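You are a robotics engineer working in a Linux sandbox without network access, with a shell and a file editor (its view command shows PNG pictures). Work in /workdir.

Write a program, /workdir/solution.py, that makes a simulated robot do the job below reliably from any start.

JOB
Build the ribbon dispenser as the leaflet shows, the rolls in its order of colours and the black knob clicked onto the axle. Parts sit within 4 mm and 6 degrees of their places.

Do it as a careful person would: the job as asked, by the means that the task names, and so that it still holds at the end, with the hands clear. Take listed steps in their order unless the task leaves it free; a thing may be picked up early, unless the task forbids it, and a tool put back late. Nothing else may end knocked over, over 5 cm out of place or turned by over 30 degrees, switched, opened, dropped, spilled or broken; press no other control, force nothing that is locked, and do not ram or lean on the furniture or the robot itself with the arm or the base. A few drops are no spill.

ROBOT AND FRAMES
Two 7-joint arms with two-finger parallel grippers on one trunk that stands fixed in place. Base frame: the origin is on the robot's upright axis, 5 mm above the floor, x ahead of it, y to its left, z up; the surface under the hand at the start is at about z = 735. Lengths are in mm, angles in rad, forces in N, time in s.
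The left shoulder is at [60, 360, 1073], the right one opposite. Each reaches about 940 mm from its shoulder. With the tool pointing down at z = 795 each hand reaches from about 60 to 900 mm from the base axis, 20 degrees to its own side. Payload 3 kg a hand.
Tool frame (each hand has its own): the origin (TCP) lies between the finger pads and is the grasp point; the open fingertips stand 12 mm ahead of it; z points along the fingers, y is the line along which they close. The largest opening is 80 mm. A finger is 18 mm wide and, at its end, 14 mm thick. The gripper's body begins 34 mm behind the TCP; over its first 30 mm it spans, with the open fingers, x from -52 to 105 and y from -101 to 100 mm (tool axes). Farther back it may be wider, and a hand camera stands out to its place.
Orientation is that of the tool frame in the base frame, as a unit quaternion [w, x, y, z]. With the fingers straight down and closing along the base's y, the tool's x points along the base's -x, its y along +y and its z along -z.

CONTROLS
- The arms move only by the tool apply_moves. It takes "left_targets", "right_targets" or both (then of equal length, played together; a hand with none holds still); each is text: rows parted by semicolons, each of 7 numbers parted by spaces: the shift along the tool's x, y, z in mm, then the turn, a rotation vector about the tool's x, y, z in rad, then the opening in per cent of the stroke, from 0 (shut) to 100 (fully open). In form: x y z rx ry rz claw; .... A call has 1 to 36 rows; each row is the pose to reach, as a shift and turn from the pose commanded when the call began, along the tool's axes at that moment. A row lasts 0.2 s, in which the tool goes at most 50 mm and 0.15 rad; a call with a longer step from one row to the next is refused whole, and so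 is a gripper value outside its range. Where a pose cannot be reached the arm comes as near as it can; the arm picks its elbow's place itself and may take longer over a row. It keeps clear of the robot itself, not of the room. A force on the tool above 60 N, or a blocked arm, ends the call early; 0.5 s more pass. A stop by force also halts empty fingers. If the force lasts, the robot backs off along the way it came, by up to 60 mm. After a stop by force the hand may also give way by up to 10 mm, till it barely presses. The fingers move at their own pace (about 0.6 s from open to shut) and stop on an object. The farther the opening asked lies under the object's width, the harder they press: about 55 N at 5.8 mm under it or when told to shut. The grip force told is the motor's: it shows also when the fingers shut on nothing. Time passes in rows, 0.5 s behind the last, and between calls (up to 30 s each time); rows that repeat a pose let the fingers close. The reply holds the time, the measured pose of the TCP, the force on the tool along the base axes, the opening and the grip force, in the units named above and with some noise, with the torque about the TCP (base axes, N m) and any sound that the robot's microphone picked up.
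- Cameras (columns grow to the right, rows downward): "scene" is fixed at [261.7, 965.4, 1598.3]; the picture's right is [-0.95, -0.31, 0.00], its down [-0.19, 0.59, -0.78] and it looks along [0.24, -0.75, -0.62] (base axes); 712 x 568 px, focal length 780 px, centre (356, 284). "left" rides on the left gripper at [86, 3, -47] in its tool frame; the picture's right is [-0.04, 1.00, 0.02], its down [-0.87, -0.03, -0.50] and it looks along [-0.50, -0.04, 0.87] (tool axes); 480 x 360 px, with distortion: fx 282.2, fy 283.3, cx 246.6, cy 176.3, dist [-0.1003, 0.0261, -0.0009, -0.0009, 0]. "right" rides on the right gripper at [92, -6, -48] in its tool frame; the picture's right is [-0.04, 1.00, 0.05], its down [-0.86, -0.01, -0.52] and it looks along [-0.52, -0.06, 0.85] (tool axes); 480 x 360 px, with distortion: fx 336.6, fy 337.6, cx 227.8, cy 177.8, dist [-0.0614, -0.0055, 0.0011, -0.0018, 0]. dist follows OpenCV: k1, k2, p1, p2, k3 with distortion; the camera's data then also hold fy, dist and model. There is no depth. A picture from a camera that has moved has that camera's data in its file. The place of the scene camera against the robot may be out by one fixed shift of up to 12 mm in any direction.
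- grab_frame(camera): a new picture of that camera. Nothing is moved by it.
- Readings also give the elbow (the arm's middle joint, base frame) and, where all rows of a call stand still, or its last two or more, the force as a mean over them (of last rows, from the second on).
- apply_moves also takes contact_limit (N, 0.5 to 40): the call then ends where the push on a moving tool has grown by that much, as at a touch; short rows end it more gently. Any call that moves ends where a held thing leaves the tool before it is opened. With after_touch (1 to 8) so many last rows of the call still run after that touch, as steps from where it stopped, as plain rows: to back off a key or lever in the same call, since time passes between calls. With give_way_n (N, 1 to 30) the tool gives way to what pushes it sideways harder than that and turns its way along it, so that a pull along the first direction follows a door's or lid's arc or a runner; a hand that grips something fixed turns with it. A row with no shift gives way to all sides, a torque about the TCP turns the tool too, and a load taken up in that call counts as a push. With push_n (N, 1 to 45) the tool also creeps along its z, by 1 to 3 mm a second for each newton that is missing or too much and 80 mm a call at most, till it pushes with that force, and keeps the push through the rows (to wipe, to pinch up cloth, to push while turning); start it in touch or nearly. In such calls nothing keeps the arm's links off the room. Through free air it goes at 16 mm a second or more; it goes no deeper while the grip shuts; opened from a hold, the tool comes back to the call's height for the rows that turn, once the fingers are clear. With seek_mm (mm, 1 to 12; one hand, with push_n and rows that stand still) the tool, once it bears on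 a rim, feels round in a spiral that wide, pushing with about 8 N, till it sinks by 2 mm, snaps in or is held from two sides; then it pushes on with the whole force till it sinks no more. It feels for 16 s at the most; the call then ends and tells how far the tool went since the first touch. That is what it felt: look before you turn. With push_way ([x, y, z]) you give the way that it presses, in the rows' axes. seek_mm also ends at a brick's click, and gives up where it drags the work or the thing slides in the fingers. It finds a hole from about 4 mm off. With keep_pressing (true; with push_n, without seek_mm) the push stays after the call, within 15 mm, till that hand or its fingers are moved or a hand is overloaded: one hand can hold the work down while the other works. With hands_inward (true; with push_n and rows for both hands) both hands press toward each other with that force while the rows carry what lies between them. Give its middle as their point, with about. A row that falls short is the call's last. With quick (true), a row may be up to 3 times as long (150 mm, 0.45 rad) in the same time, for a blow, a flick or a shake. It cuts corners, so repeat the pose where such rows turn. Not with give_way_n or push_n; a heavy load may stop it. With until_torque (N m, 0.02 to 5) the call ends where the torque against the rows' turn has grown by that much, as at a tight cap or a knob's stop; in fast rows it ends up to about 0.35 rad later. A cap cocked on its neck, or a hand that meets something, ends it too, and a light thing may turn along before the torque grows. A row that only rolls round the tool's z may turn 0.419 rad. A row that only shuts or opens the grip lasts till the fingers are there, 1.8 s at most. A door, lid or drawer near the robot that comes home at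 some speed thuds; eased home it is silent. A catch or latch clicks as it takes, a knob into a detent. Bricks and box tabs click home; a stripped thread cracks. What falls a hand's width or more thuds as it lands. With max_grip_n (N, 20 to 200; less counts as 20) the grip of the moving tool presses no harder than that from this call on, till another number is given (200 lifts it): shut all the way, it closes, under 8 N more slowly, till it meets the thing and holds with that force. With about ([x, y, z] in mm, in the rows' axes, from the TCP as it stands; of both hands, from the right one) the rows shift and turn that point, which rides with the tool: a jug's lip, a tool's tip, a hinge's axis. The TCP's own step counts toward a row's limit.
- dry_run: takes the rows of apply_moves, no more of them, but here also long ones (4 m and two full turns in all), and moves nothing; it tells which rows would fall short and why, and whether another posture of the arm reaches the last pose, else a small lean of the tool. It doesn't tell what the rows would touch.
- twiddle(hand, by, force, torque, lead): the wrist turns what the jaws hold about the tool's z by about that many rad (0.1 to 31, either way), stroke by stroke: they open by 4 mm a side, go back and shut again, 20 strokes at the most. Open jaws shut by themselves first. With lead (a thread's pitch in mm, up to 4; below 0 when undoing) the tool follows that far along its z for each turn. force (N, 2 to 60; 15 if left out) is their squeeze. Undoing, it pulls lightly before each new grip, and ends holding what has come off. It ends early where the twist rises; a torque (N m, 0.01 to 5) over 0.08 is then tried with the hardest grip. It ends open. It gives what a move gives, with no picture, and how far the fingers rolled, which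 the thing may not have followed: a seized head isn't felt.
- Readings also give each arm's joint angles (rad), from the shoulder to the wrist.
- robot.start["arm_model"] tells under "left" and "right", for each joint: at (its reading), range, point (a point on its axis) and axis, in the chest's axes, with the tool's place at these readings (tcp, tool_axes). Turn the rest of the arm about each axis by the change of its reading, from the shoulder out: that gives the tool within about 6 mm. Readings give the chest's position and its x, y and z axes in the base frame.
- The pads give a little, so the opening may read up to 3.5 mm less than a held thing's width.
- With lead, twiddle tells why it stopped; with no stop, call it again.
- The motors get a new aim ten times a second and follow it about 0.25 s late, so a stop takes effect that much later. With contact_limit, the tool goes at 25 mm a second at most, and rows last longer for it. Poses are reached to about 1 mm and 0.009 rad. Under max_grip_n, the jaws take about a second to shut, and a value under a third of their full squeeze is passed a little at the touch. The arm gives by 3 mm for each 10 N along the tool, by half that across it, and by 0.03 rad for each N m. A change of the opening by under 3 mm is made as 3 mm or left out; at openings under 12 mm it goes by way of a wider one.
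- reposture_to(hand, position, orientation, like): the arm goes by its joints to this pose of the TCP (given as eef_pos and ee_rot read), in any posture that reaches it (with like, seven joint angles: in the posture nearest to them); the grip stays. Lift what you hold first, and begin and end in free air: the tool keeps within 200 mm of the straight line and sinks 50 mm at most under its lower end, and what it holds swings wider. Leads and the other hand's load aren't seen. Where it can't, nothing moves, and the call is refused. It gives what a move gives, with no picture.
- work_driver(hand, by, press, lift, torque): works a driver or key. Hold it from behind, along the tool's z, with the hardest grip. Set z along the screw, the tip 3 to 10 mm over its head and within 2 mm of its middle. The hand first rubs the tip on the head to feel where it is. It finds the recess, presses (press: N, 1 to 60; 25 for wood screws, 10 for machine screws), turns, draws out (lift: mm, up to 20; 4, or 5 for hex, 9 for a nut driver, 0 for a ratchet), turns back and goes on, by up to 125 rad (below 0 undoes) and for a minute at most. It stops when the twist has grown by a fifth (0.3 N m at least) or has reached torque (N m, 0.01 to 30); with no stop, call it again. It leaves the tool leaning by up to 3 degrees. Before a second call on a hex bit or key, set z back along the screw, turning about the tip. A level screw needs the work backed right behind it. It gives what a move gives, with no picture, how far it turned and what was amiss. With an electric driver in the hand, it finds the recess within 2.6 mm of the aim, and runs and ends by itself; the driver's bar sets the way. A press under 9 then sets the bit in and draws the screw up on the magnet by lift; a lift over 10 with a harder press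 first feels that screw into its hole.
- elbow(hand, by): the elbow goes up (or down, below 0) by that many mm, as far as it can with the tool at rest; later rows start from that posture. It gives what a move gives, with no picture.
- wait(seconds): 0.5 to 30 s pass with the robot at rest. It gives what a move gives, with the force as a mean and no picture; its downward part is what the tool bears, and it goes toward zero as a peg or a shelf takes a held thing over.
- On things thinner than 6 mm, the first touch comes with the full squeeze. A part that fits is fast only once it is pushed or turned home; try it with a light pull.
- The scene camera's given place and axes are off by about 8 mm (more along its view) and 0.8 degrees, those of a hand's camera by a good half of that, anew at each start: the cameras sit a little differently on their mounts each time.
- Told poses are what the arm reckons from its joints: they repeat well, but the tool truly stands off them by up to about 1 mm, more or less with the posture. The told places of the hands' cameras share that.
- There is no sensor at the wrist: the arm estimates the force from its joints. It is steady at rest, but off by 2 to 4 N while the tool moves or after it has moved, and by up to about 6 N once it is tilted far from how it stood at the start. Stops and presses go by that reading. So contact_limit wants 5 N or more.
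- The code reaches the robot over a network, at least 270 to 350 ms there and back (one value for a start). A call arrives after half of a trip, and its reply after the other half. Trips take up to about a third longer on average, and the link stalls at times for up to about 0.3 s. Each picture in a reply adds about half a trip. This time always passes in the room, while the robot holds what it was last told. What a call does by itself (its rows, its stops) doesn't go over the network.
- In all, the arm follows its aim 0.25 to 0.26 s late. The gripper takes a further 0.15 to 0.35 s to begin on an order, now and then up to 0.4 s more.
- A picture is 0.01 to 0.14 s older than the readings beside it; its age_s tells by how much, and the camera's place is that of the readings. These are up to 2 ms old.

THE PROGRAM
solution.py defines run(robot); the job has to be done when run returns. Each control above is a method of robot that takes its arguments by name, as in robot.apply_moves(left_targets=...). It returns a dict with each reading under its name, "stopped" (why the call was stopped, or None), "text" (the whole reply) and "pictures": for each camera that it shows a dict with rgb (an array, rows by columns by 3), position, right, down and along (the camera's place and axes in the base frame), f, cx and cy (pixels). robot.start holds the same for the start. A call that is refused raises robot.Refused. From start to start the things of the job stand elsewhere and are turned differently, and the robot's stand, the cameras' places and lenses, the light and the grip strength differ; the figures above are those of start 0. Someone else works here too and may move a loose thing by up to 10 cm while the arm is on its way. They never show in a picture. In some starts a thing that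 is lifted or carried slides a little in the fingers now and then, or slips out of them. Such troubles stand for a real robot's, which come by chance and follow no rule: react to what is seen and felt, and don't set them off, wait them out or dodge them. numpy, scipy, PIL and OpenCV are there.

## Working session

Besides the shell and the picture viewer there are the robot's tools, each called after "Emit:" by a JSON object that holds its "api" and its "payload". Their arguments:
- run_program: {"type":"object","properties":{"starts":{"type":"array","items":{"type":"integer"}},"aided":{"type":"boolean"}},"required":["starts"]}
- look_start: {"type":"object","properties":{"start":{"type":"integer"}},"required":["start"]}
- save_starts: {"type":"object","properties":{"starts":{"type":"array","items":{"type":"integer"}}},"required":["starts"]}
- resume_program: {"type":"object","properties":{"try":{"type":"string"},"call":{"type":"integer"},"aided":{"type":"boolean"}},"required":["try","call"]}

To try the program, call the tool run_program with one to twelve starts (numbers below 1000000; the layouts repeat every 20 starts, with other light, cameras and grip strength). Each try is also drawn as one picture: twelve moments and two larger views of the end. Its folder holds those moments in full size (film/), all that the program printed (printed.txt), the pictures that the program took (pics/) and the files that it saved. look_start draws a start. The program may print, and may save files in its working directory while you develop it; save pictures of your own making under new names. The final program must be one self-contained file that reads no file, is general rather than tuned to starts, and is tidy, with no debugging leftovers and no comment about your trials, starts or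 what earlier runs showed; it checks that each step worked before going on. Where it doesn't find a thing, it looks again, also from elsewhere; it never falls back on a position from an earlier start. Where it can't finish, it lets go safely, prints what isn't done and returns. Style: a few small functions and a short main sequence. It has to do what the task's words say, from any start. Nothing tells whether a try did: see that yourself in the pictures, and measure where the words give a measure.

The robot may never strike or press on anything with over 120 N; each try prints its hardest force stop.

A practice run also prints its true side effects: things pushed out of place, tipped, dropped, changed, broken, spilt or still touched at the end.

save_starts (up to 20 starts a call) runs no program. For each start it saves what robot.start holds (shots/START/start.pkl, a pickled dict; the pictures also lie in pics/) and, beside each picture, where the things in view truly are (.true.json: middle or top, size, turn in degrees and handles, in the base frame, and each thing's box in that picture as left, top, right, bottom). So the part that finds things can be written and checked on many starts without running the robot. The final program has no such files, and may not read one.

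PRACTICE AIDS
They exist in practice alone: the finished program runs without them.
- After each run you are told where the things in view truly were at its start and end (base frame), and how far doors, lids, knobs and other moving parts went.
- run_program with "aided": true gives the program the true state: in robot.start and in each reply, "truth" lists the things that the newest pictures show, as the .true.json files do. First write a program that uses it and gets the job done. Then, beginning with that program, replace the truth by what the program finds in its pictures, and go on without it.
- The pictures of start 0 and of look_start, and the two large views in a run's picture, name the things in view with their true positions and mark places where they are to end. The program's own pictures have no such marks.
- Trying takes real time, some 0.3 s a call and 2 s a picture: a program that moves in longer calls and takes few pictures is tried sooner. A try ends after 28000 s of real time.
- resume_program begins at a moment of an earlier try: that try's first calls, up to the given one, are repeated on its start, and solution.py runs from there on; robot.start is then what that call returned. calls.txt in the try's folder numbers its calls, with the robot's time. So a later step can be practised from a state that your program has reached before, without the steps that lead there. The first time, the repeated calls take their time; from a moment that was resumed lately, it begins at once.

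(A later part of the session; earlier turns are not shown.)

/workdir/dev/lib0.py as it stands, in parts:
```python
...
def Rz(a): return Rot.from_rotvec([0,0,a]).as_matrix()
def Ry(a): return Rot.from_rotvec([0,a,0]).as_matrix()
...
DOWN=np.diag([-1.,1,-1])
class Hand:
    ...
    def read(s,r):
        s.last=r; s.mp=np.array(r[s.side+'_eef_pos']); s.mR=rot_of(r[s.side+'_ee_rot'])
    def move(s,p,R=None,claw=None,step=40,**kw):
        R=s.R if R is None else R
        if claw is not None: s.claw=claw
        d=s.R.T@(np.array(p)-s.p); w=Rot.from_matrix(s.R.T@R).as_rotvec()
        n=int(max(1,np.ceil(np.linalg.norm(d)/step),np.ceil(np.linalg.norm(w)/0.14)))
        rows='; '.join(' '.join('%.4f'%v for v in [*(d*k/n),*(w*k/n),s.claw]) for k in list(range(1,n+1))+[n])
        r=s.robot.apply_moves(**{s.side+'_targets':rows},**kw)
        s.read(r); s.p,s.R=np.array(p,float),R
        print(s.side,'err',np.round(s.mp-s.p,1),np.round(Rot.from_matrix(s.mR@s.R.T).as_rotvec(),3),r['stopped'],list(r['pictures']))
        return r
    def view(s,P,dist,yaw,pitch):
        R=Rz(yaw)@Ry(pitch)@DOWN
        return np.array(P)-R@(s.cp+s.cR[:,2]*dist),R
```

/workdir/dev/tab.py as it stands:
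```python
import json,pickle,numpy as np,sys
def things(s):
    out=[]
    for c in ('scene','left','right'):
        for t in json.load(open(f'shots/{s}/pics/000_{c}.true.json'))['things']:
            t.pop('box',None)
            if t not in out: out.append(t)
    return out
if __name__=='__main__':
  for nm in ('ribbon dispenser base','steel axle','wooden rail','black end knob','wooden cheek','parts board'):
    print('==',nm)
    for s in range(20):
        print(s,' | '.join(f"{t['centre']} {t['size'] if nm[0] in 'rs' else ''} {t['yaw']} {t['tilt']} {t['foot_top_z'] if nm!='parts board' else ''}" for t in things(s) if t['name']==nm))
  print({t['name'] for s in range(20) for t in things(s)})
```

```bash
cd /workdir; python3 - <<'E' | sed 's/\.0//g; s/,//g'
import sys; sys.path.insert(0,'dev')
from tab import *
for s in (0,20,6,26,46,1006,13,33,19,999999):
    st=pickle.load(open(f'shots/{s}/start.pkl','rb'))
    print(s,st['left_eef_pos'],[ (st['pictures'][k]['f']) for k in ('scene','left','right')],[(t['name'][-4:],t.get('centre'),t.get('yaw')) for t in things(s) if t['name'][-4:] in('base','axle','rail','knob')], things(s)[0]['size'])
import numpy as np
from scipy.spatial.transform import Rotation as Rot
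np.set_printoptions(precision=2,suppress=True,linewidth=200)
for s in list(range(20))+[20,26,46,1006]:
    st=pickle.load(open(f'shots/{s}/start.pkl','rb'))
    o=[]
    for h in ('left','right'):
        q=st[h+'_ee_rot'];R=Rot.from_quat([*q[1:],q[0]]).as_matrix();p=st['pictures'][h]
        cp=R.T@(p['position']-st[h+'_eef_pos']); C=R.T@np.array([p['right'],p['down'],p['along']]).T
        t=C.T@(-cp)
        o+=[cp.round(0),C[:,2],int(p['f']),(t[:2]/t[2]*p['f']+[p['cx'],p['cy']]).round(0)]
    print(s,*o)
E
```

```text
0 [484.1 250.9 1076.9] [780.3 282.2 336.6] [('base' [602 1 749] -5) ('axle' [557 -339 752] 164) ('rail' [444 -380 749] -106) ('knob' [584 -369 748] -49)] [204 89 28]
20 [482.7 232.8 1052.8] [780.3 286.1 332.9] [('base' [602 1 749] -5) ('axle' [557 -339 752] 164) ('rail' [445 -380 750] -107) ('knob' [584 -369 748] -49)] [204 89 28]
6 [523.1 247.1 991.7] [763.5 303.2 263.3] [('base' [537 -13 751] 9) ('axle' [544 -263 749] 169) ('rail' [474 -358 752] 72) ('knob' [674 -425 744] -69)] [208 91 28]
26 [468.3 263.7 1052.5] [765.5 315.5 323.8] [('base' [537 -14 751] 9) ('axle' [544 -263 749] 169) ('rail' [474 -358 752] 72) ('knob' [674 -425 744] -69)] [208 91 28]
46 [564.6 355.5 1073.7] [780.3 278.5 267.1] [('base' [537 -13 751] 9) ('axle' [544 -263 749] 169) ('rail' [474 -358 752] 72) ('knob' [674 -425 744] -69)] [208 91 28]
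1006 [451.7 323.9 1052.5] [780.3 270.9 313.7] [('base' [537 -13 751] 9) ('axle' [544 -263 749] 169) ('rail' [474 -358 752] 72) ('knob' [674 -425 744] -69)] [208 91 28]
13 [339.6 673 1002.1] [664.7 293.7 312.1] [('base' [774 -12 758] -106) ('axle' [667 -296 756] 156) ('rail' [553 -248 759] 114) ('knob' [774 -396 752] -82)] [203 89 28]
33 [487.5 249 1042.5] [499.4 312.1 303] [('base' [774 -12 758] -106) ('axle' [667 -296 756] 156) ('rail' [553 -248 759] 114) ('knob' [774 -396 752] -82)] [203 89 28]
19 [282.9 715.8 1056.7] [778.4 294.4 273.9] [('base' [756 185 760] -131) ('axle' [789 -155 762] -21) ('rail' [712 -177 763] -113) ('knob' [934 -210 759] 44)] [208 91 28]
999999 [527.8 398.3 1087.9] [764.8 278.4 293.9] [('base' [756 185 760] -131) ('axle' [789 -155 762] -21) ('rail' [712 -177 763] -113) ('knob' [934 -210 759] 44)] [208 91 28]
0 [ 87.   2. -45.] [-0.5  -04  0.87] 282 [253. 356.] [ 92.  -6. -50.] [-0.52 -06  0.85] 336 [276. 376.]
1 [ 93.   4. -48.] [-0.52  02  0.86] 267 [237. 349.] [ 86.   5. -51.] [-0.52 -07  0.85] 296 [244. 334.]
2 [ 86.   5. -44.] [-0.52 -02  0.85] 317 [236. 377.] [ 90.  -1. -49.] [-0.54 -05  0.84] 281 [244. 336.]
3 [ 95.  -0. -48.] [-0.62 -04  0.78] 274 [255. 305.] [ 88.  -3. -50.] [-0.54  06  0.84] 316 [232. 344.]
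4 [ 95.  -2. -46.] [-0.52  01  0.86] 291 [227. 368.] [ 83.   2. -45.] [-0.53  02  0.85] 326 [245. 367.]
5 [ 89.  -1. -46.] [-0.58 -0.    0.82] 305 [230. 341.] [ 91.   5. -50.] [-0.62  05  0.78] 328 [207. 319.]
6 [ 85.   5. -45.] [-0.54 -03  0.84] 303 [217. 355.] [ 89.   4. -51.] [-0.58  01  0.81] 263 [219. 296.]
7 [ 86.  -0. -47.] [-0.5   03  0.87] 328 [235. 386.] [ 84.   2. -47.] [-0.62  06  0.78] 310 [213. 306.]
8 [ 89.  -4. -47.] [-0.55 -03  0.84] 272 [261. 331.] [ 86.   2. -50.] [-0.52 -07  0.85] 276 [254. 329.]
9 [ 84.   6. -42.] [-0.54  01  0.84] 299 [219. 349.] [ 93.   5. -50.] [-0.56  02  0.83] 267 [212. 314.]
10 [ 95.  -2. -47.] [-0.52 -02  0.85] 290 [259. 367.] [ 94.  -6. -49.] [-0.52  03  0.85] 318 [222. 378.]
11 [ 94.  -2. -48.] [-0.57 -03  0.82] 284 [238. 337.] [ 93.   6. -50.] [-0.63  04  0.77] 297 [225. 300.]
12 [ 83.   1. -44.] [-0.57  02  0.82] 315 [239. 342.] [ 85.  -4. -45.] [-0.56  05  0.83] 258 [224. 320.]
13 [ 87.  -0. -46.] [-0.58 -02  0.81] 293 [249. 327.] [ 90.  -2. -51.] [-0.5  -0.    0.87] 312 [251. 365.]
14 [ 88.   4. -47.] [-0.58 -02  0.81] 289 [228. 323.] [ 82.  -3. -46.] [-0.53 -02  0.85] 332 [246. 371.]
15 [ 92.   1. -45.] [-0.55  06  0.83] 299 [232. 362.] [ 83.  -4. -46.] [-0.59 -01  0.81] 342 [250. 341.]
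16 [ 85.  -0. -46.] [-0.52 -02  0.86] 316 [229. 365.] [ 88.   0. -47.] [-0.54  04  0.84] 305 [208. 359.]
17 [ 87.  -7. -43.] [-0.54 -04  0.84] 279 [289. 342.] [ 91.  -1. -49.] [-0.54 -01  0.84] 308 [242. 351.]
18 [ 93.   5. -46.] [-0.59 -0.    0.81] 290 [205. 319.] [ 93.  -5. -49.] [-0.54 -05  0.84] 300 [272. 347.]
19 [ 88.   2. -46.] [-0.63  06  0.78] 294 [232. 299.] [ 87.  -1. -50.] [-0.6  -05  0.8 ] 273 [260. 291.]
20 [ 84.   4. -45.] [-0.62 -0.    0.78] 286 [214. 300.] [ 89.  -5. -47.] [-0.52 -02  0.86] 332 [259. 380.]
26 [ 94.  -4. -48.] [-0.63  05  0.78] 315 [253. 314.] [ 94.  -0. -49.] [-0.57  03  0.82] 323 [250. 349.]
46 [ 91.  -3. -43.] [-0.56  04  0.83] 278 [250. 336.] [ 86.  -5. -51.] [-0.53  01  0.85] 267 [253. 311.]
1006 [ 91.   1. -44.] [-0.62  05  0.79] 270 [206. 307.] [ 91.  -1. -52.] [-0.54  03  0.84] 313 [219. 351.]
```

```bash
cd /workdir; cat > dev/v0.py <<'E'
import numpy as np, cv2, pickle
from scipy.spatial.transform import Rotation as Rot
np.set_printoptions(precision=2,suppress=True,linewidth=200)
class Cam:
    def __init__(s,p):
        s.rgb=p['rgb']; s.p=np.array(p['position'],float); 
        U,_,V=np.linalg.svd(np.array([p['right'],p['down'],p['along']]).T); s.R=U@V
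        s.K=np.array([[p['f'],0,p['cx']],[0,p.get('fy',p['f']),p['cy']],[0,0,1]]); s.d=np.array(p.get('dist',np.zeros(5)),float)
    def proj(s,P):
        q=(np.asarray(P,float)-s.p)@s.R
        x,y=q[...,0]/q[...,2],q[...,1]/q[...,2]; r=x*x+y*y; k1,k2,p1,p2,k3=s.d
        g=1+r*(k1+r*(k2+r*k3))
        return np.stack([(x*g+2*p1*x*y+p2*(r+2*x*x))*s.K[0,0]+s.K[0,2],(y*g+p1*(r+2*y*y)+2*p2*x*y)*s.K[1,1]+s.K[1,2]],-1)
    def ray(s,uv):
        n=cv2.undistortPoints(np.array(uv,float).reshape(-1,1,2),s.K,s.d).reshape(-1,2)
        return np.c_[n,np.ones(len(n))]@s.R.T
    def ortho(s,o,ex,ey,xr,yr,res):
        X,Y=np.meshgrid(np.arange(*xr,res),np.arange(yr[1],yr[0],-res))
        uv=s.proj(np.array(o)+X[...,None]*ex+Y[...,None]*ey).astype(np.float32)
        im=cv2.remap(s.rgb[...,::-1],uv[...,0],uv[...,1],cv2.INTER_CUBIC)
        for x in range(int(np.ceil(xr[0]/10))*10,int(xr[1]),10):
            u=int((x-xr[0])/res); cv2.putText(im,str(x),(u-8,10),0,.35,(0,0,255))
            for y in range(int(np.ceil(yr[0]/10))*10,int(yr[1]),10):
                v=int((yr[1]-y)/res); cv2.circle(im,(u,v),1,(255,0,0),-1); cv2.putText(im,str(y),(0,v+4),0,.35,(0,0,255))
        return im
E
python3 - <<'E'
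import sys; sys.path.insert(0,'dev')
from v0 import *
S=pickle.load(open('runs/003_start6/shots.pkl','rb'))
C=[Cam(list(r['pictures'].values())[0]) for r in S]
s=208/220; a=np.radians(9); ex=np.array([np.cos(a),np.sin(a),0])*s; ey=np.array([-np.sin(a),np.cos(a),0])*s; ez=np.array([0,0,s])
o=np.array([537,-13,736.5])
a=C[4].ortho(o+20*ez,ex,ey,(-120,120),(-58,58),.15)
b=C[7].ortho(o+38*ey,ex,ez,(-120,120),(-20,70),.15)
cv2.imwrite('dev/a.png',np.vstack([a,b]))
E
```

```text
(no output)
```

View /workdir/dev/a.png

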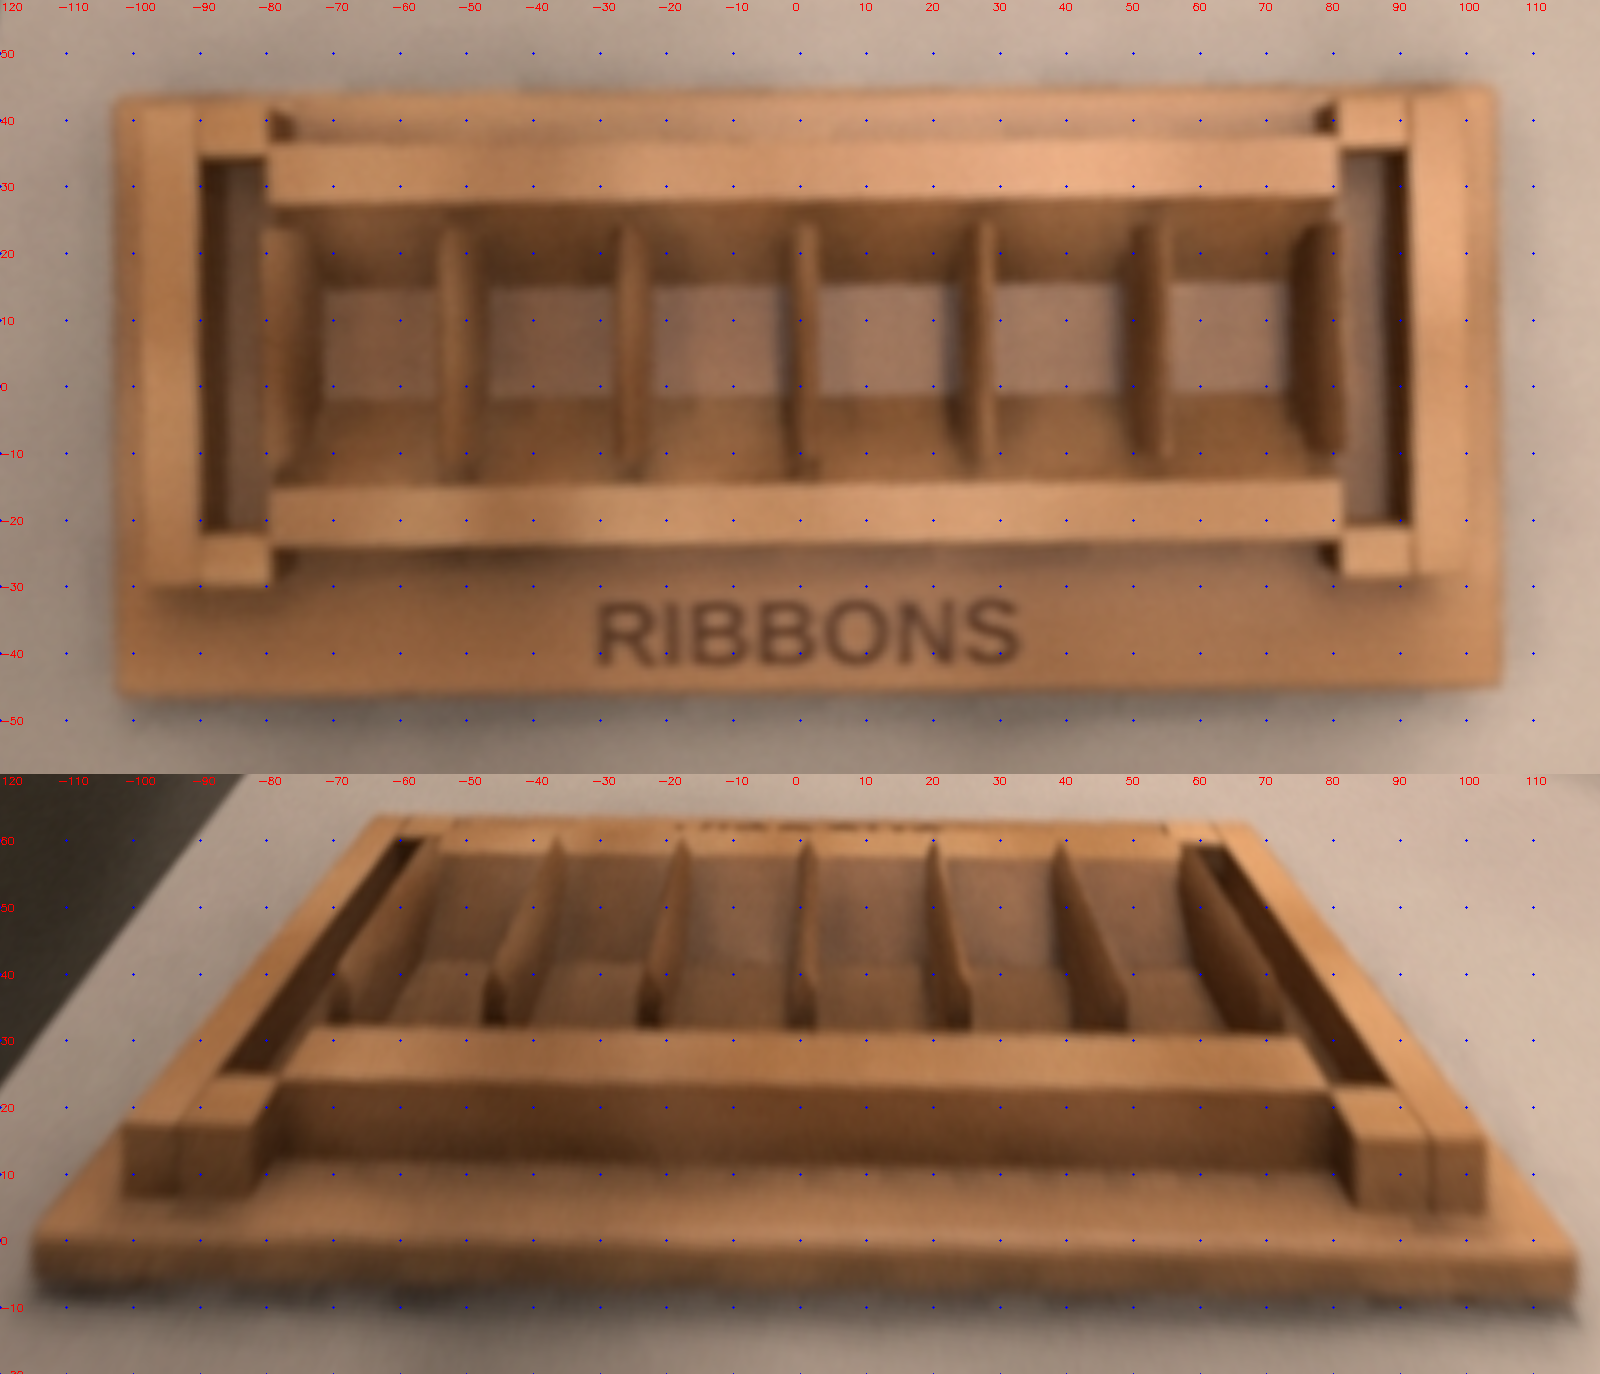

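```bash
mkdir -p /workdir/src; cd /workdir; cat > src/10_geom.py <<'E'
import itertools

import cv2
import numpy as np
from scipy.spatial import ConvexHull
from scipy.spatial.transform import Rotation

# ---------------------------------------------------------------- poses (4 x 4, mm)

X, Y, Z = np.eye(3)


def unit(v):
    return v / (np.linalg.norm(v, axis=-1, keepdims=True) + 1e-12)


def frame(axes=np.eye(3), origin=(0, 0, 0)):
    pose = np.eye(4)
    pose[:3, :3], pose[:3, 3] = axes, origin
    return pose


def shift(x=0.0, y=0.0, z=0.0):
    return frame(origin=(x, y, z))


def turn(axis, degrees):
    return frame(Rotation.from_rotvec(axis * np.radians(degrees)).as_matrix())


def inv(pose):
    return np.linalg.inv(pose)


def carry(pose, points):
    return np.asarray(points) @ pose[:3, :3].T + pose[:3, 3]


def twist(six):
    """The pose for a shift and a rotation vector."""
    return frame(Rotation.from_rotvec(six[3:]).as_matrix(), six[:3])


def between(a, b):
    """The shift and rotation vector that lead from a to b, in a's axes."""
    step = inv(a) @ b
    return np.r_[step[:3, 3], Rotation.from_matrix(step[:3, :3]).as_rotvec()]


def gap(a, b):
    """How far two poses are apart, in mm and in degrees."""
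    step = between(a, b)
    return np.linalg.norm(step[:3]), np.degrees(np.linalg.norm(step[3:]))


def heading(v):
    return np.degrees(np.arctan2(v[1], v[0]))


E
cat > src/20_shape.py <<'E'
# ---------------------------------------------------------------- shapes

EDGE_STEP = 2.0


class Solid:
    """A convex piece: its face planes, and points along its edges.

    An edge row holds a point, the edge's direction, the normals of the two faces that meet
    there, and a radius. With a radius the row stands for the side line of a cylinder.
    """

    def __init__(self, corners, edges=None):
        self.corners = np.array(corners, float)
        hull = ConvexHull(self.corners)
        self.planes = np.unique(hull.equations.round(5), axis=0)
        self.edges = np.array(list(self.creases(hull)) if edges is None else edges)

    def creases(self, hull):
        normals = hull.equations[:, :3]
        for i, neighbours in enumerate(hull.neighbors):
            for j in neighbours:
                if i < j and normals[i] @ normals[j] < 0.9:
                    a, b = self.corners[np.intersect1d(hull.simplices[i], hull.simplices[j])]
                    for point in spaced(a, b):
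                        yield np.r_[point, unit(b - a), normals[i], normals[j], 0]


def spaced(a, b):
    count = int(np.linalg.norm(b - a) / EDGE_STEP + 0.37)
    return np.linspace(a, b, count + 1)[1:-1]


def box(xs, ys, zs):
    return Solid(list(itertools.product(xs, ys, zs)))


def rim(start, radius, facing, axis=X, bore=False):
    """Edge rows of a circle around an axis through start."""
    across = np.roll(axis, 1)
    for angle in np.linspace(0, 2 * np.pi, max(16, int(5 * radius / EDGE_STEP + 0.37)), endpoint=False):
        out = np.cos(angle) * across + np.sin(angle) * np.cross(axis, across)
        yield np.r_[start + radius * out, np.cross(axis, out), facing * axis, facing * axis if bore else out, 0]


def cylinder(a, b, radius, rims=(True, True)):
    a, b = np.array(a, float), np.array(b, float)
    axis = unit(b - a)
    ends = [list(rim(a, radius, -1, axis)), list(rim(b, radius, 1, axis))]
    edges = [np.r_[p, axis, axis, -axis, side * radius] for side in (-1, 1) for p in spaced(a, b)]
    edges += [row for end, shown in zip(ends, rims) if shown for row in end]
    return Solid([row[:3] for end in ends for row in end], edges)


def bore(a, b, radius):
    a, b = np.array(a, float), np.array(b, float)
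    return [*rim(a, radius, -1, unit(b - a), True), *rim(b, radius, 1, unit(b - a), True)]


class Shape:
    """Solids joined into one rigid part."""

    def __init__(self, solids, bores=()):
        self.solids = solids
        self.corners = np.vstack([solid.corners for solid in solids])
        edges = np.vstack([solid.edges for solid in solids])
        point, one, other = edges[:, :3], 0.2 * edges[:, 6:9], 0.2 * edges[:, 9:12]
        filled = sum(self.depth(point + step) > 0 for step in (one - other, other - one, one + other))
        sharp = np.sum(one * other, axis=1) < 1e-3
        seam = (filled % 2 == 1) & sharp & (edges[:, 12] == 0)
        self.edges = np.vstack([edges[~seam], *bores])

    def depth(self, points):
        """How deep points lie inside the shape; below 0 outside."""
        return np.max([-(points @ s.planes[:, :3].T + s.planes[:, 3]).max(-1) for s in self.solids], axis=0)

    def hides(self, eye, points):
        """Which points the shape hides from an eye."""
        hidden = np.zeros(len(points), bool)
        for solid in self.solids:
            at_eye = solid.planes[:, :3] @ eye + solid.planes[:, 3] + 0.25
            slope = (points - eye) @ solid.planes[:, :3].T + 1e-9
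            crossing = -at_eye / slope
            enter = np.where(slope < 0, crossing, 0).max(1, initial=0)
            hidden |= enter < np.where(slope > 0, crossing, 1).min(1, initial=1)
        return hidden


def outline(edges, eye):
    """Where edge rows lie as seen from an eye (or a stack of eyes), and which of them face it."""
    point, along, radius = edges[:, :3], edges[:, 3:6], edges[:, 12:]
    to_eye = eye[..., None, :] - point
    facing = np.maximum((to_eye * edges[:, 6:9]).sum(-1), (to_eye * edges[:, 9:12]).sum(-1)) >= 0
    if not radius.any():
        return np.broadcast_to(point, to_eye.shape), facing
    out = to_eye - along * (to_eye * along).sum(-1, keepdims=True)
    ratio = radius / np.sqrt((out * out).sum(-1, keepdims=True) + 1e-6)
    side = np.cross(along, out) * ratio * np.sqrt(np.maximum(1 - ratio ** 2, 0))
    return point + out * ratio ** 2 + side, facing


E
cat > dev/meas.py <<'E'
# dev: measure nominal dimensions by joint fit
import sys,pickle
exec(open('/workdir/src/10_geom.py').read()); exec(open('/workdir/src/20_shape.py').read())
np.set_printoptions(precision=2,suppress=True,linewidth=200)
class V:
    def __init__(s,p,mount):
        s.rgb=p['rgb']; s.im=cv2.GaussianBlur(p['rgb'].astype(np.float32),(0,0),0.7)
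        U,_,W=np.linalg.svd(np.array([p['right'],p['down'],p['along']]).T); s.told=frame(U@W,p['position']); s.mount=mount; s.j=np.zeros(6)
        s.f=np.array([p['f'],p.get('fy',p['f'])]); s.c=np.array([p['cx'],p['cy']]); s.d=np.array(p.get('dist',np.zeros(5)),float)
    @property
    def pose(s): return s.told@twist(s.mount[:6])@twist(s.j)
    def proj(s,P):
        q=carry(inv(s.pose),P)
        x,y=q[...,0]/q[...,2],q[...,1]/q[...,2]; r=np.minimum(x*x+y*y,1.8); k1,k2,p1,p2,k3=s.d
        g=1+r*(k1+s.mount[9]+r*(k2+r*k3))
        return np.stack([(x*g+2*p1*x*y+p2*(r+2*x*x)),(y*g+p1*(r+2*y*y)+2*p2*x*y)],-1)*s.f*(1+s.mount[6])+s.c+s.mount[7:9]
def measure(v,uv,t,reach):
    n=t[:,::-1]*[1,-1]; o=np.arange(-reach-1,reach+1.01,.5)
    g=(uv[:,None,None]+o[None,:,None,None]*n[:,None,None]+np.array([-1.5,0,1.5])[None,None,:,None]*t[:,None,None]).astype(np.float32)
    pr=cv2.remap(v.im,g.reshape(len(uv),-1,2),None,cv2.INTER_CUBIC).reshape(len(uv),len(o),3,3).mean(2)
    gr=np.linalg.norm(pr[:,2:]-pr[:,:-2],axis=2); m=gr[:,1:-1]; oo=o[2:-2]
    pk=(m>=gr[:,:-2])&(m>gr[:,2:]); k=np.argmax(pk*np.sqrt(m)*np.exp(-(oo/reach)**2),1); i=np.arange(len(k))
    a,b,c=gr[i,k],gr[i,k+1],gr[i,k+2]
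    d=oo[k]+0.25*(a-c)/np.minimum(a-2*b+c,-1e-6)
    return n,np.where(pk[i,k],d,0),np.clip((b-2)/8,0,1)*pk[i,k]
def joint(bodies,views,dims,free,scale,mounts,reaches=(10,6,4,3,2,2,2),intr=1e-6,jit=(.3,.001),verbose=True):
    # bodies: dict(make,pose,x(6),sig(6))
    for reach in reaches:
        shapes=[b['make'](dims) for b in bodies]
        W=lambda b:b['pose']@twist(b['x'])@np.diag([scale[0]]*3+[1])
        obs=[]
        for v in views:
            for bi,b in enumerate(bodies):
                eye=carry(inv(W(b)),v.pose[:3,3]); P,ok=outline(shapes[bi].edges,eye); Pw=carry(W(b),P)
                for b2,s2 in zip(bodies,shapes): ok=ok&~s2.hides(carry(inv(W(b2)),v.pose[:3,3]),carry(inv(W(b2)),Pw))
                uv=v.proj(Pw); ok&=(uv>8).all(1)&(uv<[472,275]).all(1)&(carry(inv(v.pose),Pw)[:,2]>20)
                idx=np.nonzero(ok)[0]
                if len(idx)<3: continue
                t=unit(v.proj(Pw[idx]+.1*shapes[bi].edges[idx,3:6]@W(b)[:3,:3].T)-uv[idx])
                n,d,w=measure(v,uv[idx],t,reach)
                obs.append((v,bi,idx,n,uv[idx]+n*d[:,None],w,eye))
        def res(sh=shapes):
            return np.concatenate([((v.proj(carry(W(bodies[bi]),outline(sh[bi].edges[idx],eye)[0]))-tg)*n).sum(1) for v,bi,idx,n,tg,w,eye in obs])
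        par=[(b['x'],i,b['sig'][i],0) for b in bodies for i in range(6) if b['sig'][i]>0]+[(scale,0,scale[1],scale[2])]
        par+=[(m,i,[4,4,4,.01,.01,.01,intr*.01,intr*2,intr*2,intr*.02][i],0) for m in mounts for i in range(10)]
        par+=[(v.j,i,jit[i//3],0) for v in views for i in range(6)]
        r=res(); J=[]
        for a,i,sg,_ in par:
            a[i]+=1e-5; J.append((res()-r)/1e-5); a[i]-=1e-5
        from scipy.spatial import cKDTree
        for k in free:
            dims[k]+=1e-3; sh=[b['make'](dims) for b in bodies]; dims[k]-=1e-3
            for s1,s0 in zip(sh,shapes):
                key=lambda e:np.c_[e[:,:3],e[:,6:9]+e[:,9:12],e[:,12]]
                s1.edges=s1.edges[cKDTree(key(s1.edges)).query(key(s0.edges))[1]]
            J.append(np.clip((res(sh)-r)/1e-3,-30,30)); par.append((dims,k,1.0 if reach<5 else .01,dims[k]))
        J=np.array(J).T; w=np.concatenate([o[5] for o in obs]); pw=np.array([1/p[2]**2 for p in par]); x0=np.array([p[0][p[1]]-p[3] for p in par]); dx=np.zeros(len(par))
        for _ in range(6):
            ww=w/(1+((r+J@dx)/(reach*.2))**2)**2
            H=J.T@(J*ww[:,None])+np.diag(pw); dx=-np.linalg.solve(H,J.T@(ww*r)+pw*x0)
        for (a,i,_,_),d in zip(par,dx): a[i]+=d
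    sd=np.sqrt(np.diag(np.linalg.inv(H)))
    if verbose:
        print('med res',np.median(np.abs(r[w>.5])),'scale',scale[0]); print({k:(round(float(dims[k]),2),round(float(s),2)) for k,s in zip(free,sd[len(sd)-len(free):])})
        for m in mounts: print('mount',m[:3],np.degrees(m[3:6]),m[6]*100,m[7:9],m[9])
        for b in bodies: M=b['pose']@twist(b['x']); print('body',M[:3,3],heading(M[:3,0]))
        print(np.array([np.r_[v.j[:3],v.j[3:]*1000] for v in views]))
    ims=[]
    for v in views:
        im=cv2.resize(v.rgb[...,::-1],None,fx=2,fy=2,interpolation=cv2.INTER_CUBIC)
        for v2,bi,idx,n,tg,w,eye in obs:
            if v2 is v:
                uv=v.proj(carry(W(bodies[bi]),outline(shapes[bi].edges[idx],eye)[0])); e=np.abs(((uv-tg)*n).sum(1))
                for p,ee,w1 in zip(uv,e,w): cv2.circle(im,tuple(((p*2+.5)*8).astype(int)),6,(255,0,0) if w1<.3 else (0,255,0) if ee<.6 else (0,0,255),-1,cv2.LINE_AA,3)
        ims.append(im[::-1,::-1])
    return ims
def base(d):
    y=d['y0']; S=[box((-110,110),(-d['W'],d['W']),(0,d['t']))]
    for e in (-1,1):
        S.append(box((e*d['xs'],e*d['xo']),(y-d['yo'],y+d['yo']),(d['t'],d['h'])))
        for f in (-1,1): S.append(box((e*d['xi'],e*d['xs']),(y+f*d['ys'],y+f*d['yo']),(d['t'],d['h'])))
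        S.append(Solid([(x,y+e*a,z) for x in (-d['xr'],d['xr']) for a,z in ((d['r0'],d['t']),(d['r1'],d['hr']),(d['r2'],d['hr']),(d['r2'],d['t']))]))
    for i in range(-3,4):
        S.append(Solid([(i*d['pitch']+a,y+e*d['dw'],z) for e in (-1,1) for a,z in ((-d['dt'],d['t']),(d['dt'],d['t']),(-d['dt'],25),(d['dt'],25),(0,d['dh']))]))
    return Shape(S)
DB=dict(y0=7,W=48,t=8,xs=91,xo=99,yo=36,h=20,xi=80.5,ys=28.5,xr=80.5,r0=9.3,r1=21.3,r2=30.3,hr=20,pitch=26.3,dw=17,dt=1.5,dh=30)
E
cat > dev/m1.py <<'E'
exec(open('/workdir/dev/meas.py').read())
S=pickle.load(open('runs/003_start6/shots.pkl','rb'))
m=np.zeros(10)
views=[V(S[i]['pictures']['left'],m) for i in range(3,9)]
b=dict(make=base,pose=shift(537,-13,736.5)@turn(Z,9),x=np.zeros(6),sig=[5,5,5,0,0,.05])
ims=joint([b],views,DB,list(DB),[208/220,.02,208/220],[m],intr=1)
cv2.imwrite('dev/a.png',np.vstack([np.hstack([ims[0],ims[2]]),np.hstack([ims[4],ims[5]])]))
E
time python3 dev/m1.py
```

```text
med res 0.19333411752981589 scale 0.9438452448888955
{'y0': (8.04, 0.05), 'W': (47.91, 0.05), 't': (9.6, 0.22), 'xs': (91.11, 0.06), 'xo': (99.29, 0.07), 'yo': (35.75, 0.08), 'h': (21.95, 0.24), 'xi': (80.37, 0.11), 'ys': (28.58, 0.08), 'xr': (80.06, 0.1), 'r0': (8.64, 0.04), 'r1': (21.28, 0.03), 'r2': (29.8, 0.04), 'hr': (23.5, 0.22), 'pitch': (26.08, 0.02), 'dw': (17.06, 0.05), 'dt': (1.9, 0.07), 'dh': (30.22, 0.25)}
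mount [-0.6   0.47 -0.87] [ 0.35 -0.15  0.39] 0.0017275416247859064 [-0.77 -0.45] -0.000978607119717423
body [536.89 -13.42 735.74] 9.04266985575434
[[ 0.09  0.19  0.07 -0.26  0.24  0.1 ]
 [-0.04 -0.18 -0.05  0.25 -0.27 -0.13]
 [-0.1   0.14 -0.08 -0.2  -0.2  -0.04]
 [-0.    0.01  0.1   0.18  0.05  0.23]
 [ 0.1  -0.1   0.13  0.13  0.12 -0.04]
 [-0.05 -0.06 -0.17 -0.04  0.03 -0.05]]
real	0m6.598s
user	0m7.313s
sys	0m0.164s
```

View /workdir/dev/a.png

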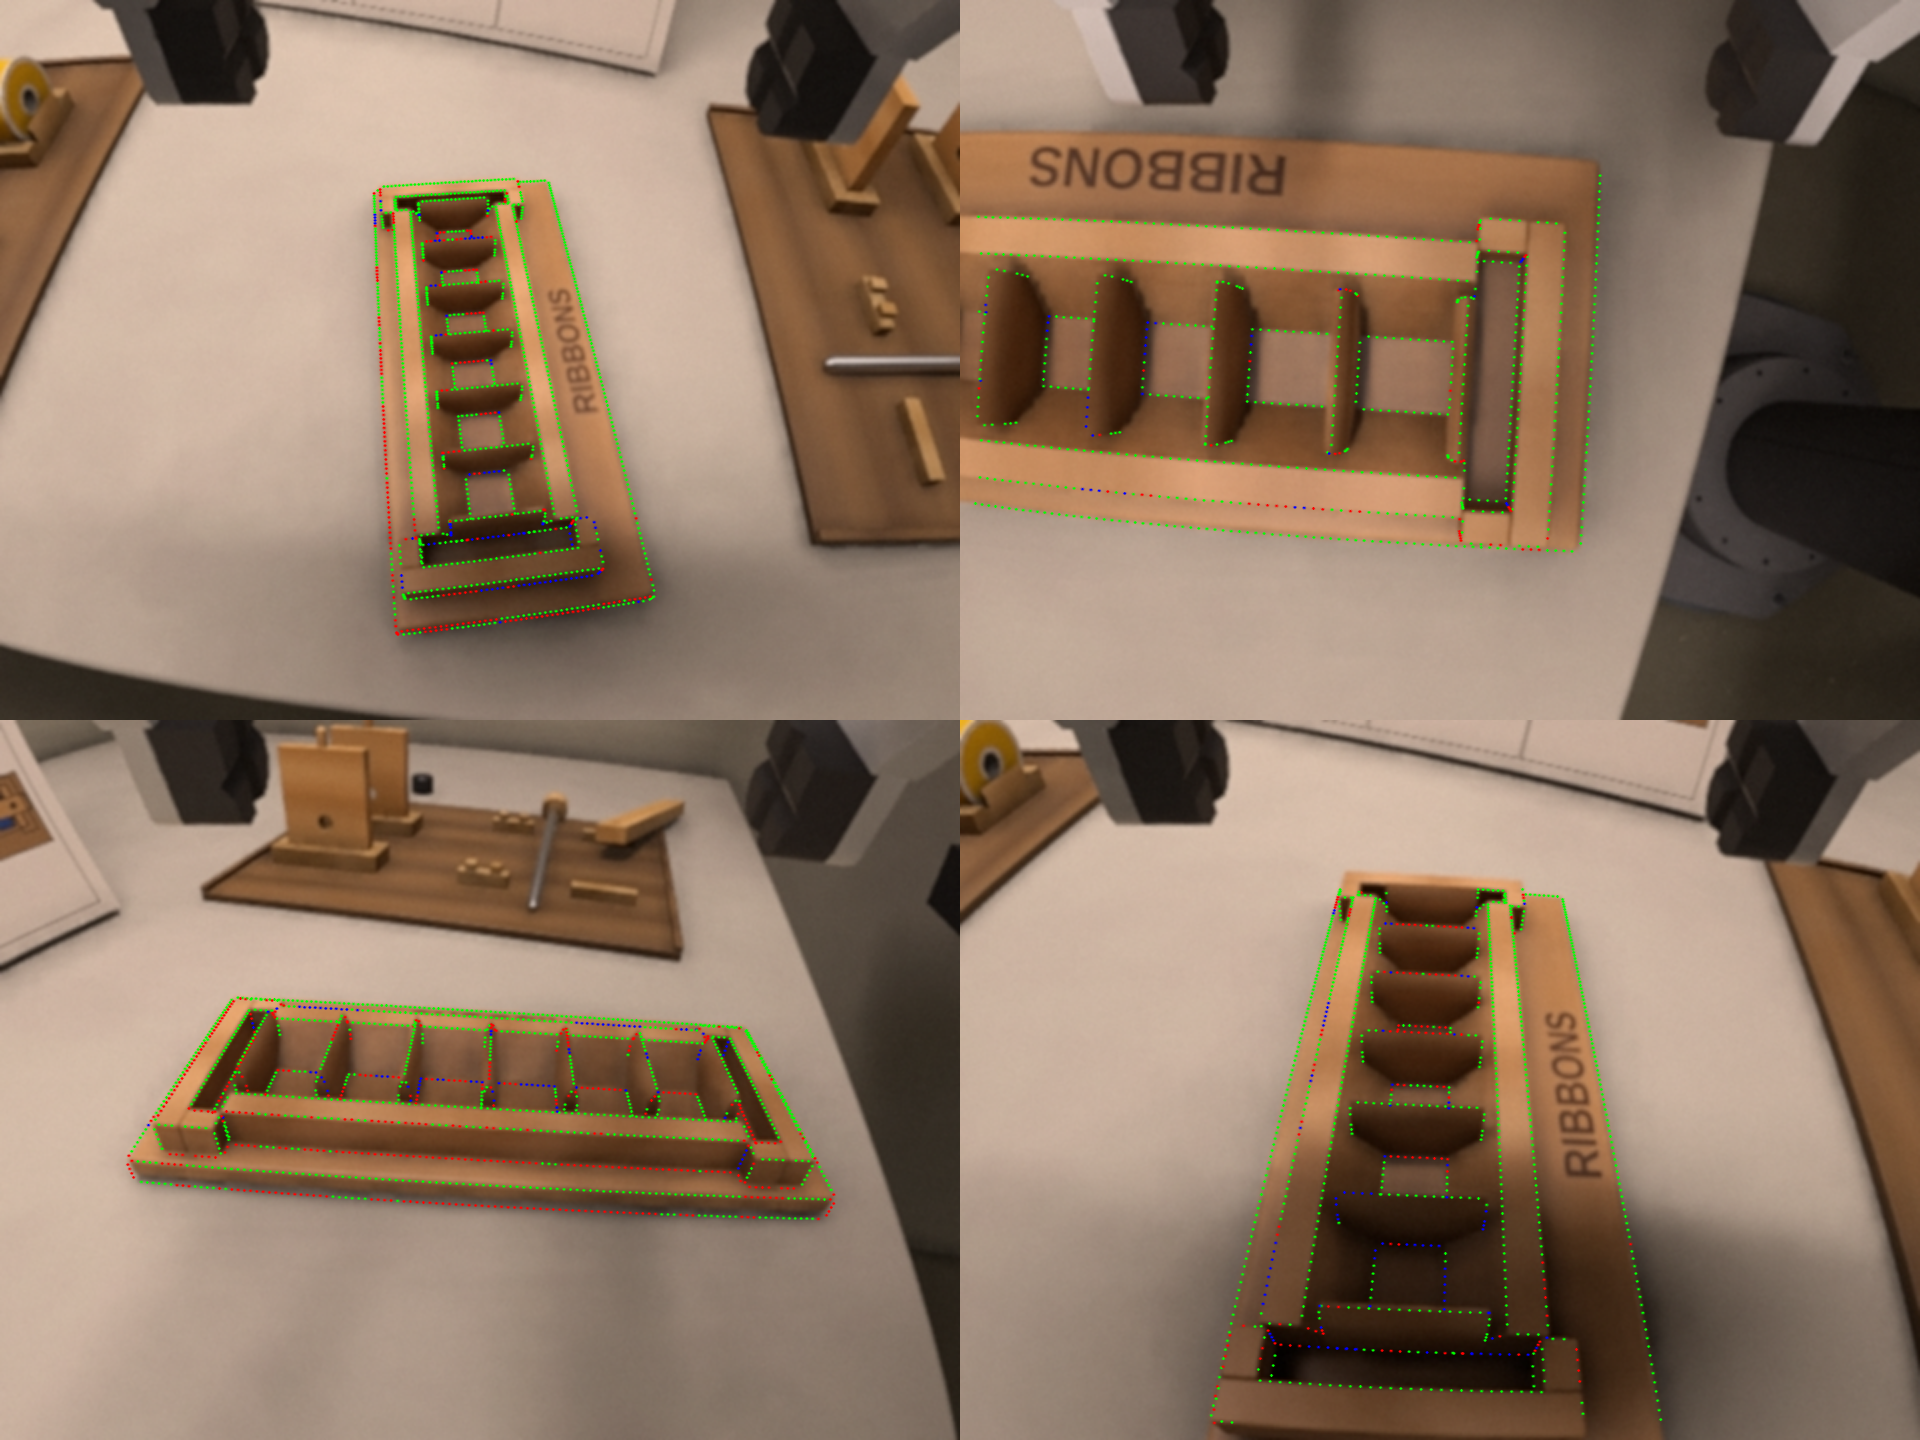

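```bash
cd /workdir; cat > dev/ex2.py <<'E'
def run(robot):
    L,Rr=Hand(robot,'left'),Hand(robot,'right')
    shots=[]
    def snap(tag,side='right'):
        r=robot.grab_frame(camera=side); shots.append((tag,r['pictures'][side],{k:v for k,v in Rr.last.items() if k!='pictures'}))
    def shot(tag,P,dist,yaw,pitch):
        p,R=Rr.view(P,dist,np.radians(yaw),np.radians(pitch))
        if np.linalg.norm(p-Rr.p)>60:
            Rr.move([*Rr.p[:2],max(Rr.p[2],880)]); Rr.move([*p[:2],max(p[2],880)],R)
        Rr.move(p,R); snap(tag)
    L.move([400,600,1100])
    b=np.array([537,-13,750.])
    shot('base',b,200,99,35); shot('base',b,190,99,0); shot('base',b,190,-81,0); shot('base',b,210,9,10)
    shot('base',b+[-75,-8,0],130,9,10); shot('base',b+[-75,-8,0],130,-81,35); shot('base',b+[-75,-8,20],140,-50,-15); shot('base',b+[75,15,0],130,99,20)
    c=np.array([673,-210,790.])
    shot('cheek',c,150,-90,0); shot('cheek',c,150,0,35); shot('cheek',c,150,-30,0); shot('cheek',c+[0,-75,0],150,90,0)
    a=np.array([544,-263,749.])
    shot('axle',a,170,0,35); shot('axle',a,170,0,-10); shot('axle',a+[0,85,0],100,0,35); shot('axle',a+[0,-85,0],110,0,35); shot('axle',a+[0,85,0],120,-60,0)
    r=np.array([474,-358,752.])
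    shot('rail',r,170,-18,35); shot('rail',r,170,-18,-10)
    k=np.array([674,-425,744.])
    shot('knob',k,110,0,35); shot('knob',k,130,0,-10); shot('knob',k,130,90,-10)
    o=np.array([565,277,768.])
    shot('roll',o,130,0,35); shot('roll',o,160,90,-10); shot('roll',o,150,45,0); shot('roll',o,150,0,0); shot('roll',o+[55,40,0],260,0,35)
    Rr.move([500,0,1000],DOWN)
    Rr.move([520,-60,950],Rz(np.pi/2)@Ry(np.radians(-55))@DOWN)
    L.move([520,150,900],Rz(np.pi/2)@DOWN); Rr.move(Rr.p); snap('hand')
    L.move([520,150,900],Rz(0)@DOWN,claw=28); Rr.move(Rr.p); snap('hand')
    pickle.dump(shots,open('shots.pkl','wb'))
E
cat dev/lib0.py dev/ex2.py | sed "s/^        print(s.side,'err'/        if r['stopped'] or np.linalg.norm(s.mp-s.p)>1.5: print(s.side,'err'/" > solution.py
```

```text
(no output)
```

Emit:
{"api": "run_program", "payload": {"starts": [6], "aided": true}}

```text
start 6: the program ran to its end; ended at 160 s after 97 calls; force stops 4, the hardest at 104 N; side effects: none; picture: runs/005_start6/film.png
truly, at the start (base frame, mm): ribbon dispenser base middle [537.0, -13.0, 751.0], turned 9.0 degrees; ribbon roll middle [673.0, 305.0, 768.0], turned 160.0 degrees; ribbon roll middle [565.0, 277.0, 768.0], turned -143.0 degrees; ribbon roll middle [564.0, 326.0, 768.0], turned 157.0 degrees; ribbon roll middle [675.0, 256.0, 768.0], turned 142.0 degrees; ribbon roll middle [672.0, 354.0, 768.0], turned -179.0 degrees; ribbon roll middle [562.0, 375.0, 768.0], turned 159.0 degrees; wooden cheek middle [673.0, -210.0, 781.0], turned 90.0 degrees; wooden cheek middle [673.0, -285.0, 781.0], turned 89.0 degrees; steel axle middle [544.0, -263.0, 749.0], turned 169.0 degrees; wooden rail middle [474.0, -358.0, 752.0], turned 72.0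 degrees; black end knob middle [674.0, -425.0, 744.0], turned -69.0 degrees; parts board middle [616.0, 315.0, 749.0], turned -88.0 degrees; parts board middle [593.0, -256.0, 746.0], turned -91.0 degrees; leaflet middle [902.0, 65.0, 869.0], turned -104.0 degrees
truly, at the end (base frame, mm): ribbon dispenser base middle [505.0, -31.0, 751.0], turned 14.0 degrees; ribbon roll middle [673.0, 305.0, 768.0], turned 160.0 degrees; ribbon roll middle [565.0, 277.0, 768.0], turned -143.0 degrees; ribbon roll middle [564.0, 326.0, 768.0], turned 157.0 degrees; ribbon roll middle [675.0, 256.0, 768.0], turned 142.0 degrees; ribbon roll middle [672.0, 354.0, 768.0], turned -179.0 degrees; ribbon roll middle [562.0, 375.0, 768.0], turned 159.0 degrees; wooden cheek middle [657.0, -242.0, 781.0], turned 87.0 degrees; wooden cheek middle [654.0, -318.0, 781.0], turned 87.0 degrees; steel axle middle [511.0, -288.0, 749.0], turned 177.0 degrees; wooden rail middle [458.0, -382.0, 751.0], turned 75.0 degrees; black end knob middle [674.0, -425.0, 744.0], turned -69.0 degrees; parts board middle [616.0, 315.0, 749.0], turned -88.0 degrees; leaflet middle [943.0, 49.0, 869.0], turned -93.0 degrees; parts board middle [575.0, -286.0, 746.0], turned -93.0 degrees
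now the measured one []
right err [128.7 285.   -8. ] [ 0.231 -0.796 -2.937] None []
right err [ 2.098e+02 -1.000e-01  7.550e+01] [ 0.23  -0.8   -2.939] None []
right err [223.8 -42.7  88.4] [ 0.23  -0.8   -2.939] None []
right err [209.9  -0.   75.7] [ 0.23  -0.8   -2.939] None []
right err [276.1 337.8 -10.5] [ 0.232 -0.799 -2.936] None []
right err [285.1 311.5  -3.6] [ 0.228 -0.798 -2.937] None []
right err [276.4 337.5 -10. ] [ 0.228 -0.798 -2.937] None []
right err [370.8 311.6  -1.8] [ 0.752 -0.91  -2.725] None []
right err [376.8 303.6  32.8] [ 0.755 -0.907 -2.723] None []
right err [353.3 325.7  18.8] [ 0.765 -0.907 -2.725] None []
right err [-89.8 383.2 -83.1] [ 0.654 -0.72  -2.981] stopped in row 7 (right hand): the force on the tool passed its limit at 89 N (the readings are from after the stop); the commanded pose is now the measured one []
right err [-67.3 375.7  18.2] [ 0.573 -0.507 -3.038] stopped in row 3 (right hand): the force on the tool passed its limit at 104 N (the readings are from after the stop); the commanded pose is now the measured one []
right err [ -9.1 394.2  24.6] [ 0.626 -0.58  -3.004] None []
right err [-12.8 375.6  27. ] [ 0.63  -0.591 -3.003] None []
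right err [-44.3 404.4  14.4] [ 0.63  -0.587 -3.004] None []
right err [  38.9 -544.4  130.2] [-0.167 -1.077 -2.179] stopped in row 9 (right hand): the arm was blocked (forearm on something outside); the commanded pose is now the measured one []
right err [  43.1 -557.9  192.1] [-0.169 -1.083 -2.176] stopped in row 2 (right hand): the arm was blocked (forearm on something outside); the commanded pose is now the measured one []
right err [  85.9 -522.7  155.5] [ 0.554 -0.642 -2.946] None []
right err [  88.8 -553.   162.8] [ 0.565 -0.643 -2.944] None []
right err [  95.9 -547.1  163. ] [ 0.565 -0.647 -2.943] None []
right err [  80.8 -530.6  155.8] [ 0.561 -0.647 -2.941] None []
right err [ -70.5 -580.2  118.8] [ 0.132 -0.661 -3.046] stopped in row 4 (right hand): the arm was blocked (forearm on something outside); the commanded pose is now the measured one []
right err [ -70.4 -580.3  118.8] [ 0.132 -0.661 -3.046] None []
right err [231.8  19.5   1.5] [ 0.208 -0.662 -3.031] None []
right err [210.8  79.4  50. ] [-1.173 -0.553  1.616] None []
left err [-5.4 16.2  9.8] [-0.003  0.    -0.061] None []
right err [210.5  79.6  50.2] [-1.173 -0.553  1.616] None []
left err [-5.1 17.4  9.5] [ 0.     0.006 -0.064] None []
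right err [210.5  79.5  50.1] [-1.173 -0.553  1.616] None []
```

```bash
cd /workdir; head -4 runs/005_start6/printed.txt | cut -c1-200; cat > dev/ex3.py <<'E'
def run(robot):
    L,Rr=Hand(robot,'left'),Hand(robot,'right')
    def rows(h,way):
        return '; '.join(' '.join('%.4f'%v for v in [*(h.R.T@(np.array(p)-h.p)),*Rot.from_matrix(h.R.T@Rz(np.radians(y))@Ry(np.radians(t))@DOWN).as_rotvec(),100]) for p,y,t in way)
    def dry(h,way,full=False):
        t=time.time(); r=robot.dry_run(**{h.side+'_targets':rows(h,way)})
        print(h.side,way[-1],r if full else r['text'][:400],round(time.time()-t,2))
    dry(Rr,[([600,-300,900],-90,25),([600,-300,775],-90,25),([600,-100,775],-90,25)],True)
    dry(Rr,[([600,-100,900],-90,25),([600,-100,775],-90,25),([600,100,775],-90,25)])
    dry(Rr,[([600,-100,900],-110,25),([600,-100,775],-110,25),([600,100,775],-110,25)])
    dry(Rr,[([600,-100,900],-130,25),([600,-100,775],-130,25),([600,100,775],-130,25)],True)
    dry(Rr,[([600,-100,900],-90,0),([600,250,800],-90,0)])
    dry(Rr,[([880,-546,900],0,0),([880,-546,760],0,0)])
    dry(Rr,[([934,-210,850],0,0),([934,-210,765],0,0)])
    dry(Rr,[([934,-210,850],0,-30),([934,-210,765],0,-30)])
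    dry(L,[([600,100,900],90,45),([600,0,775],90,45)])
    dry(L,[([600,100,900],110,45),([600,-50,775],110,45)])
    dry(L,[([600,100,900],90,20),([600,-200,775],90,20)])
    dry(L,[([500,0,1000],0,0),([480,-70,1030],0,0)],True)
    r=robot.apply_moves(right_targets=rows(Rr,[(Rr.p,-8*k,0) for k in range(1,22)]))
    print(r['text'],r['stopped'],list(r))
    r=robot.apply_moves(right_targets='0 0 0 0 0 0 100')
    print(r['right_ee_rot'],r['right_eef_pos'],list(r))
E
cat dev/lib0.py dev/ex3.py > solution.py
```

```text
right err [-1.7  8.2  0. ] [-0.006 -0.017 -0.098] None []
right err [-1.9  8.  -0.3] [-0.004 -0.018 -0.099] None []
right err [-49.6  12.   13.6] [-0.498 -0.478 -1.617] None []
right err [ -1.8  55.4 -13.8] [-0.496 -0.473 -1.623] None []
```

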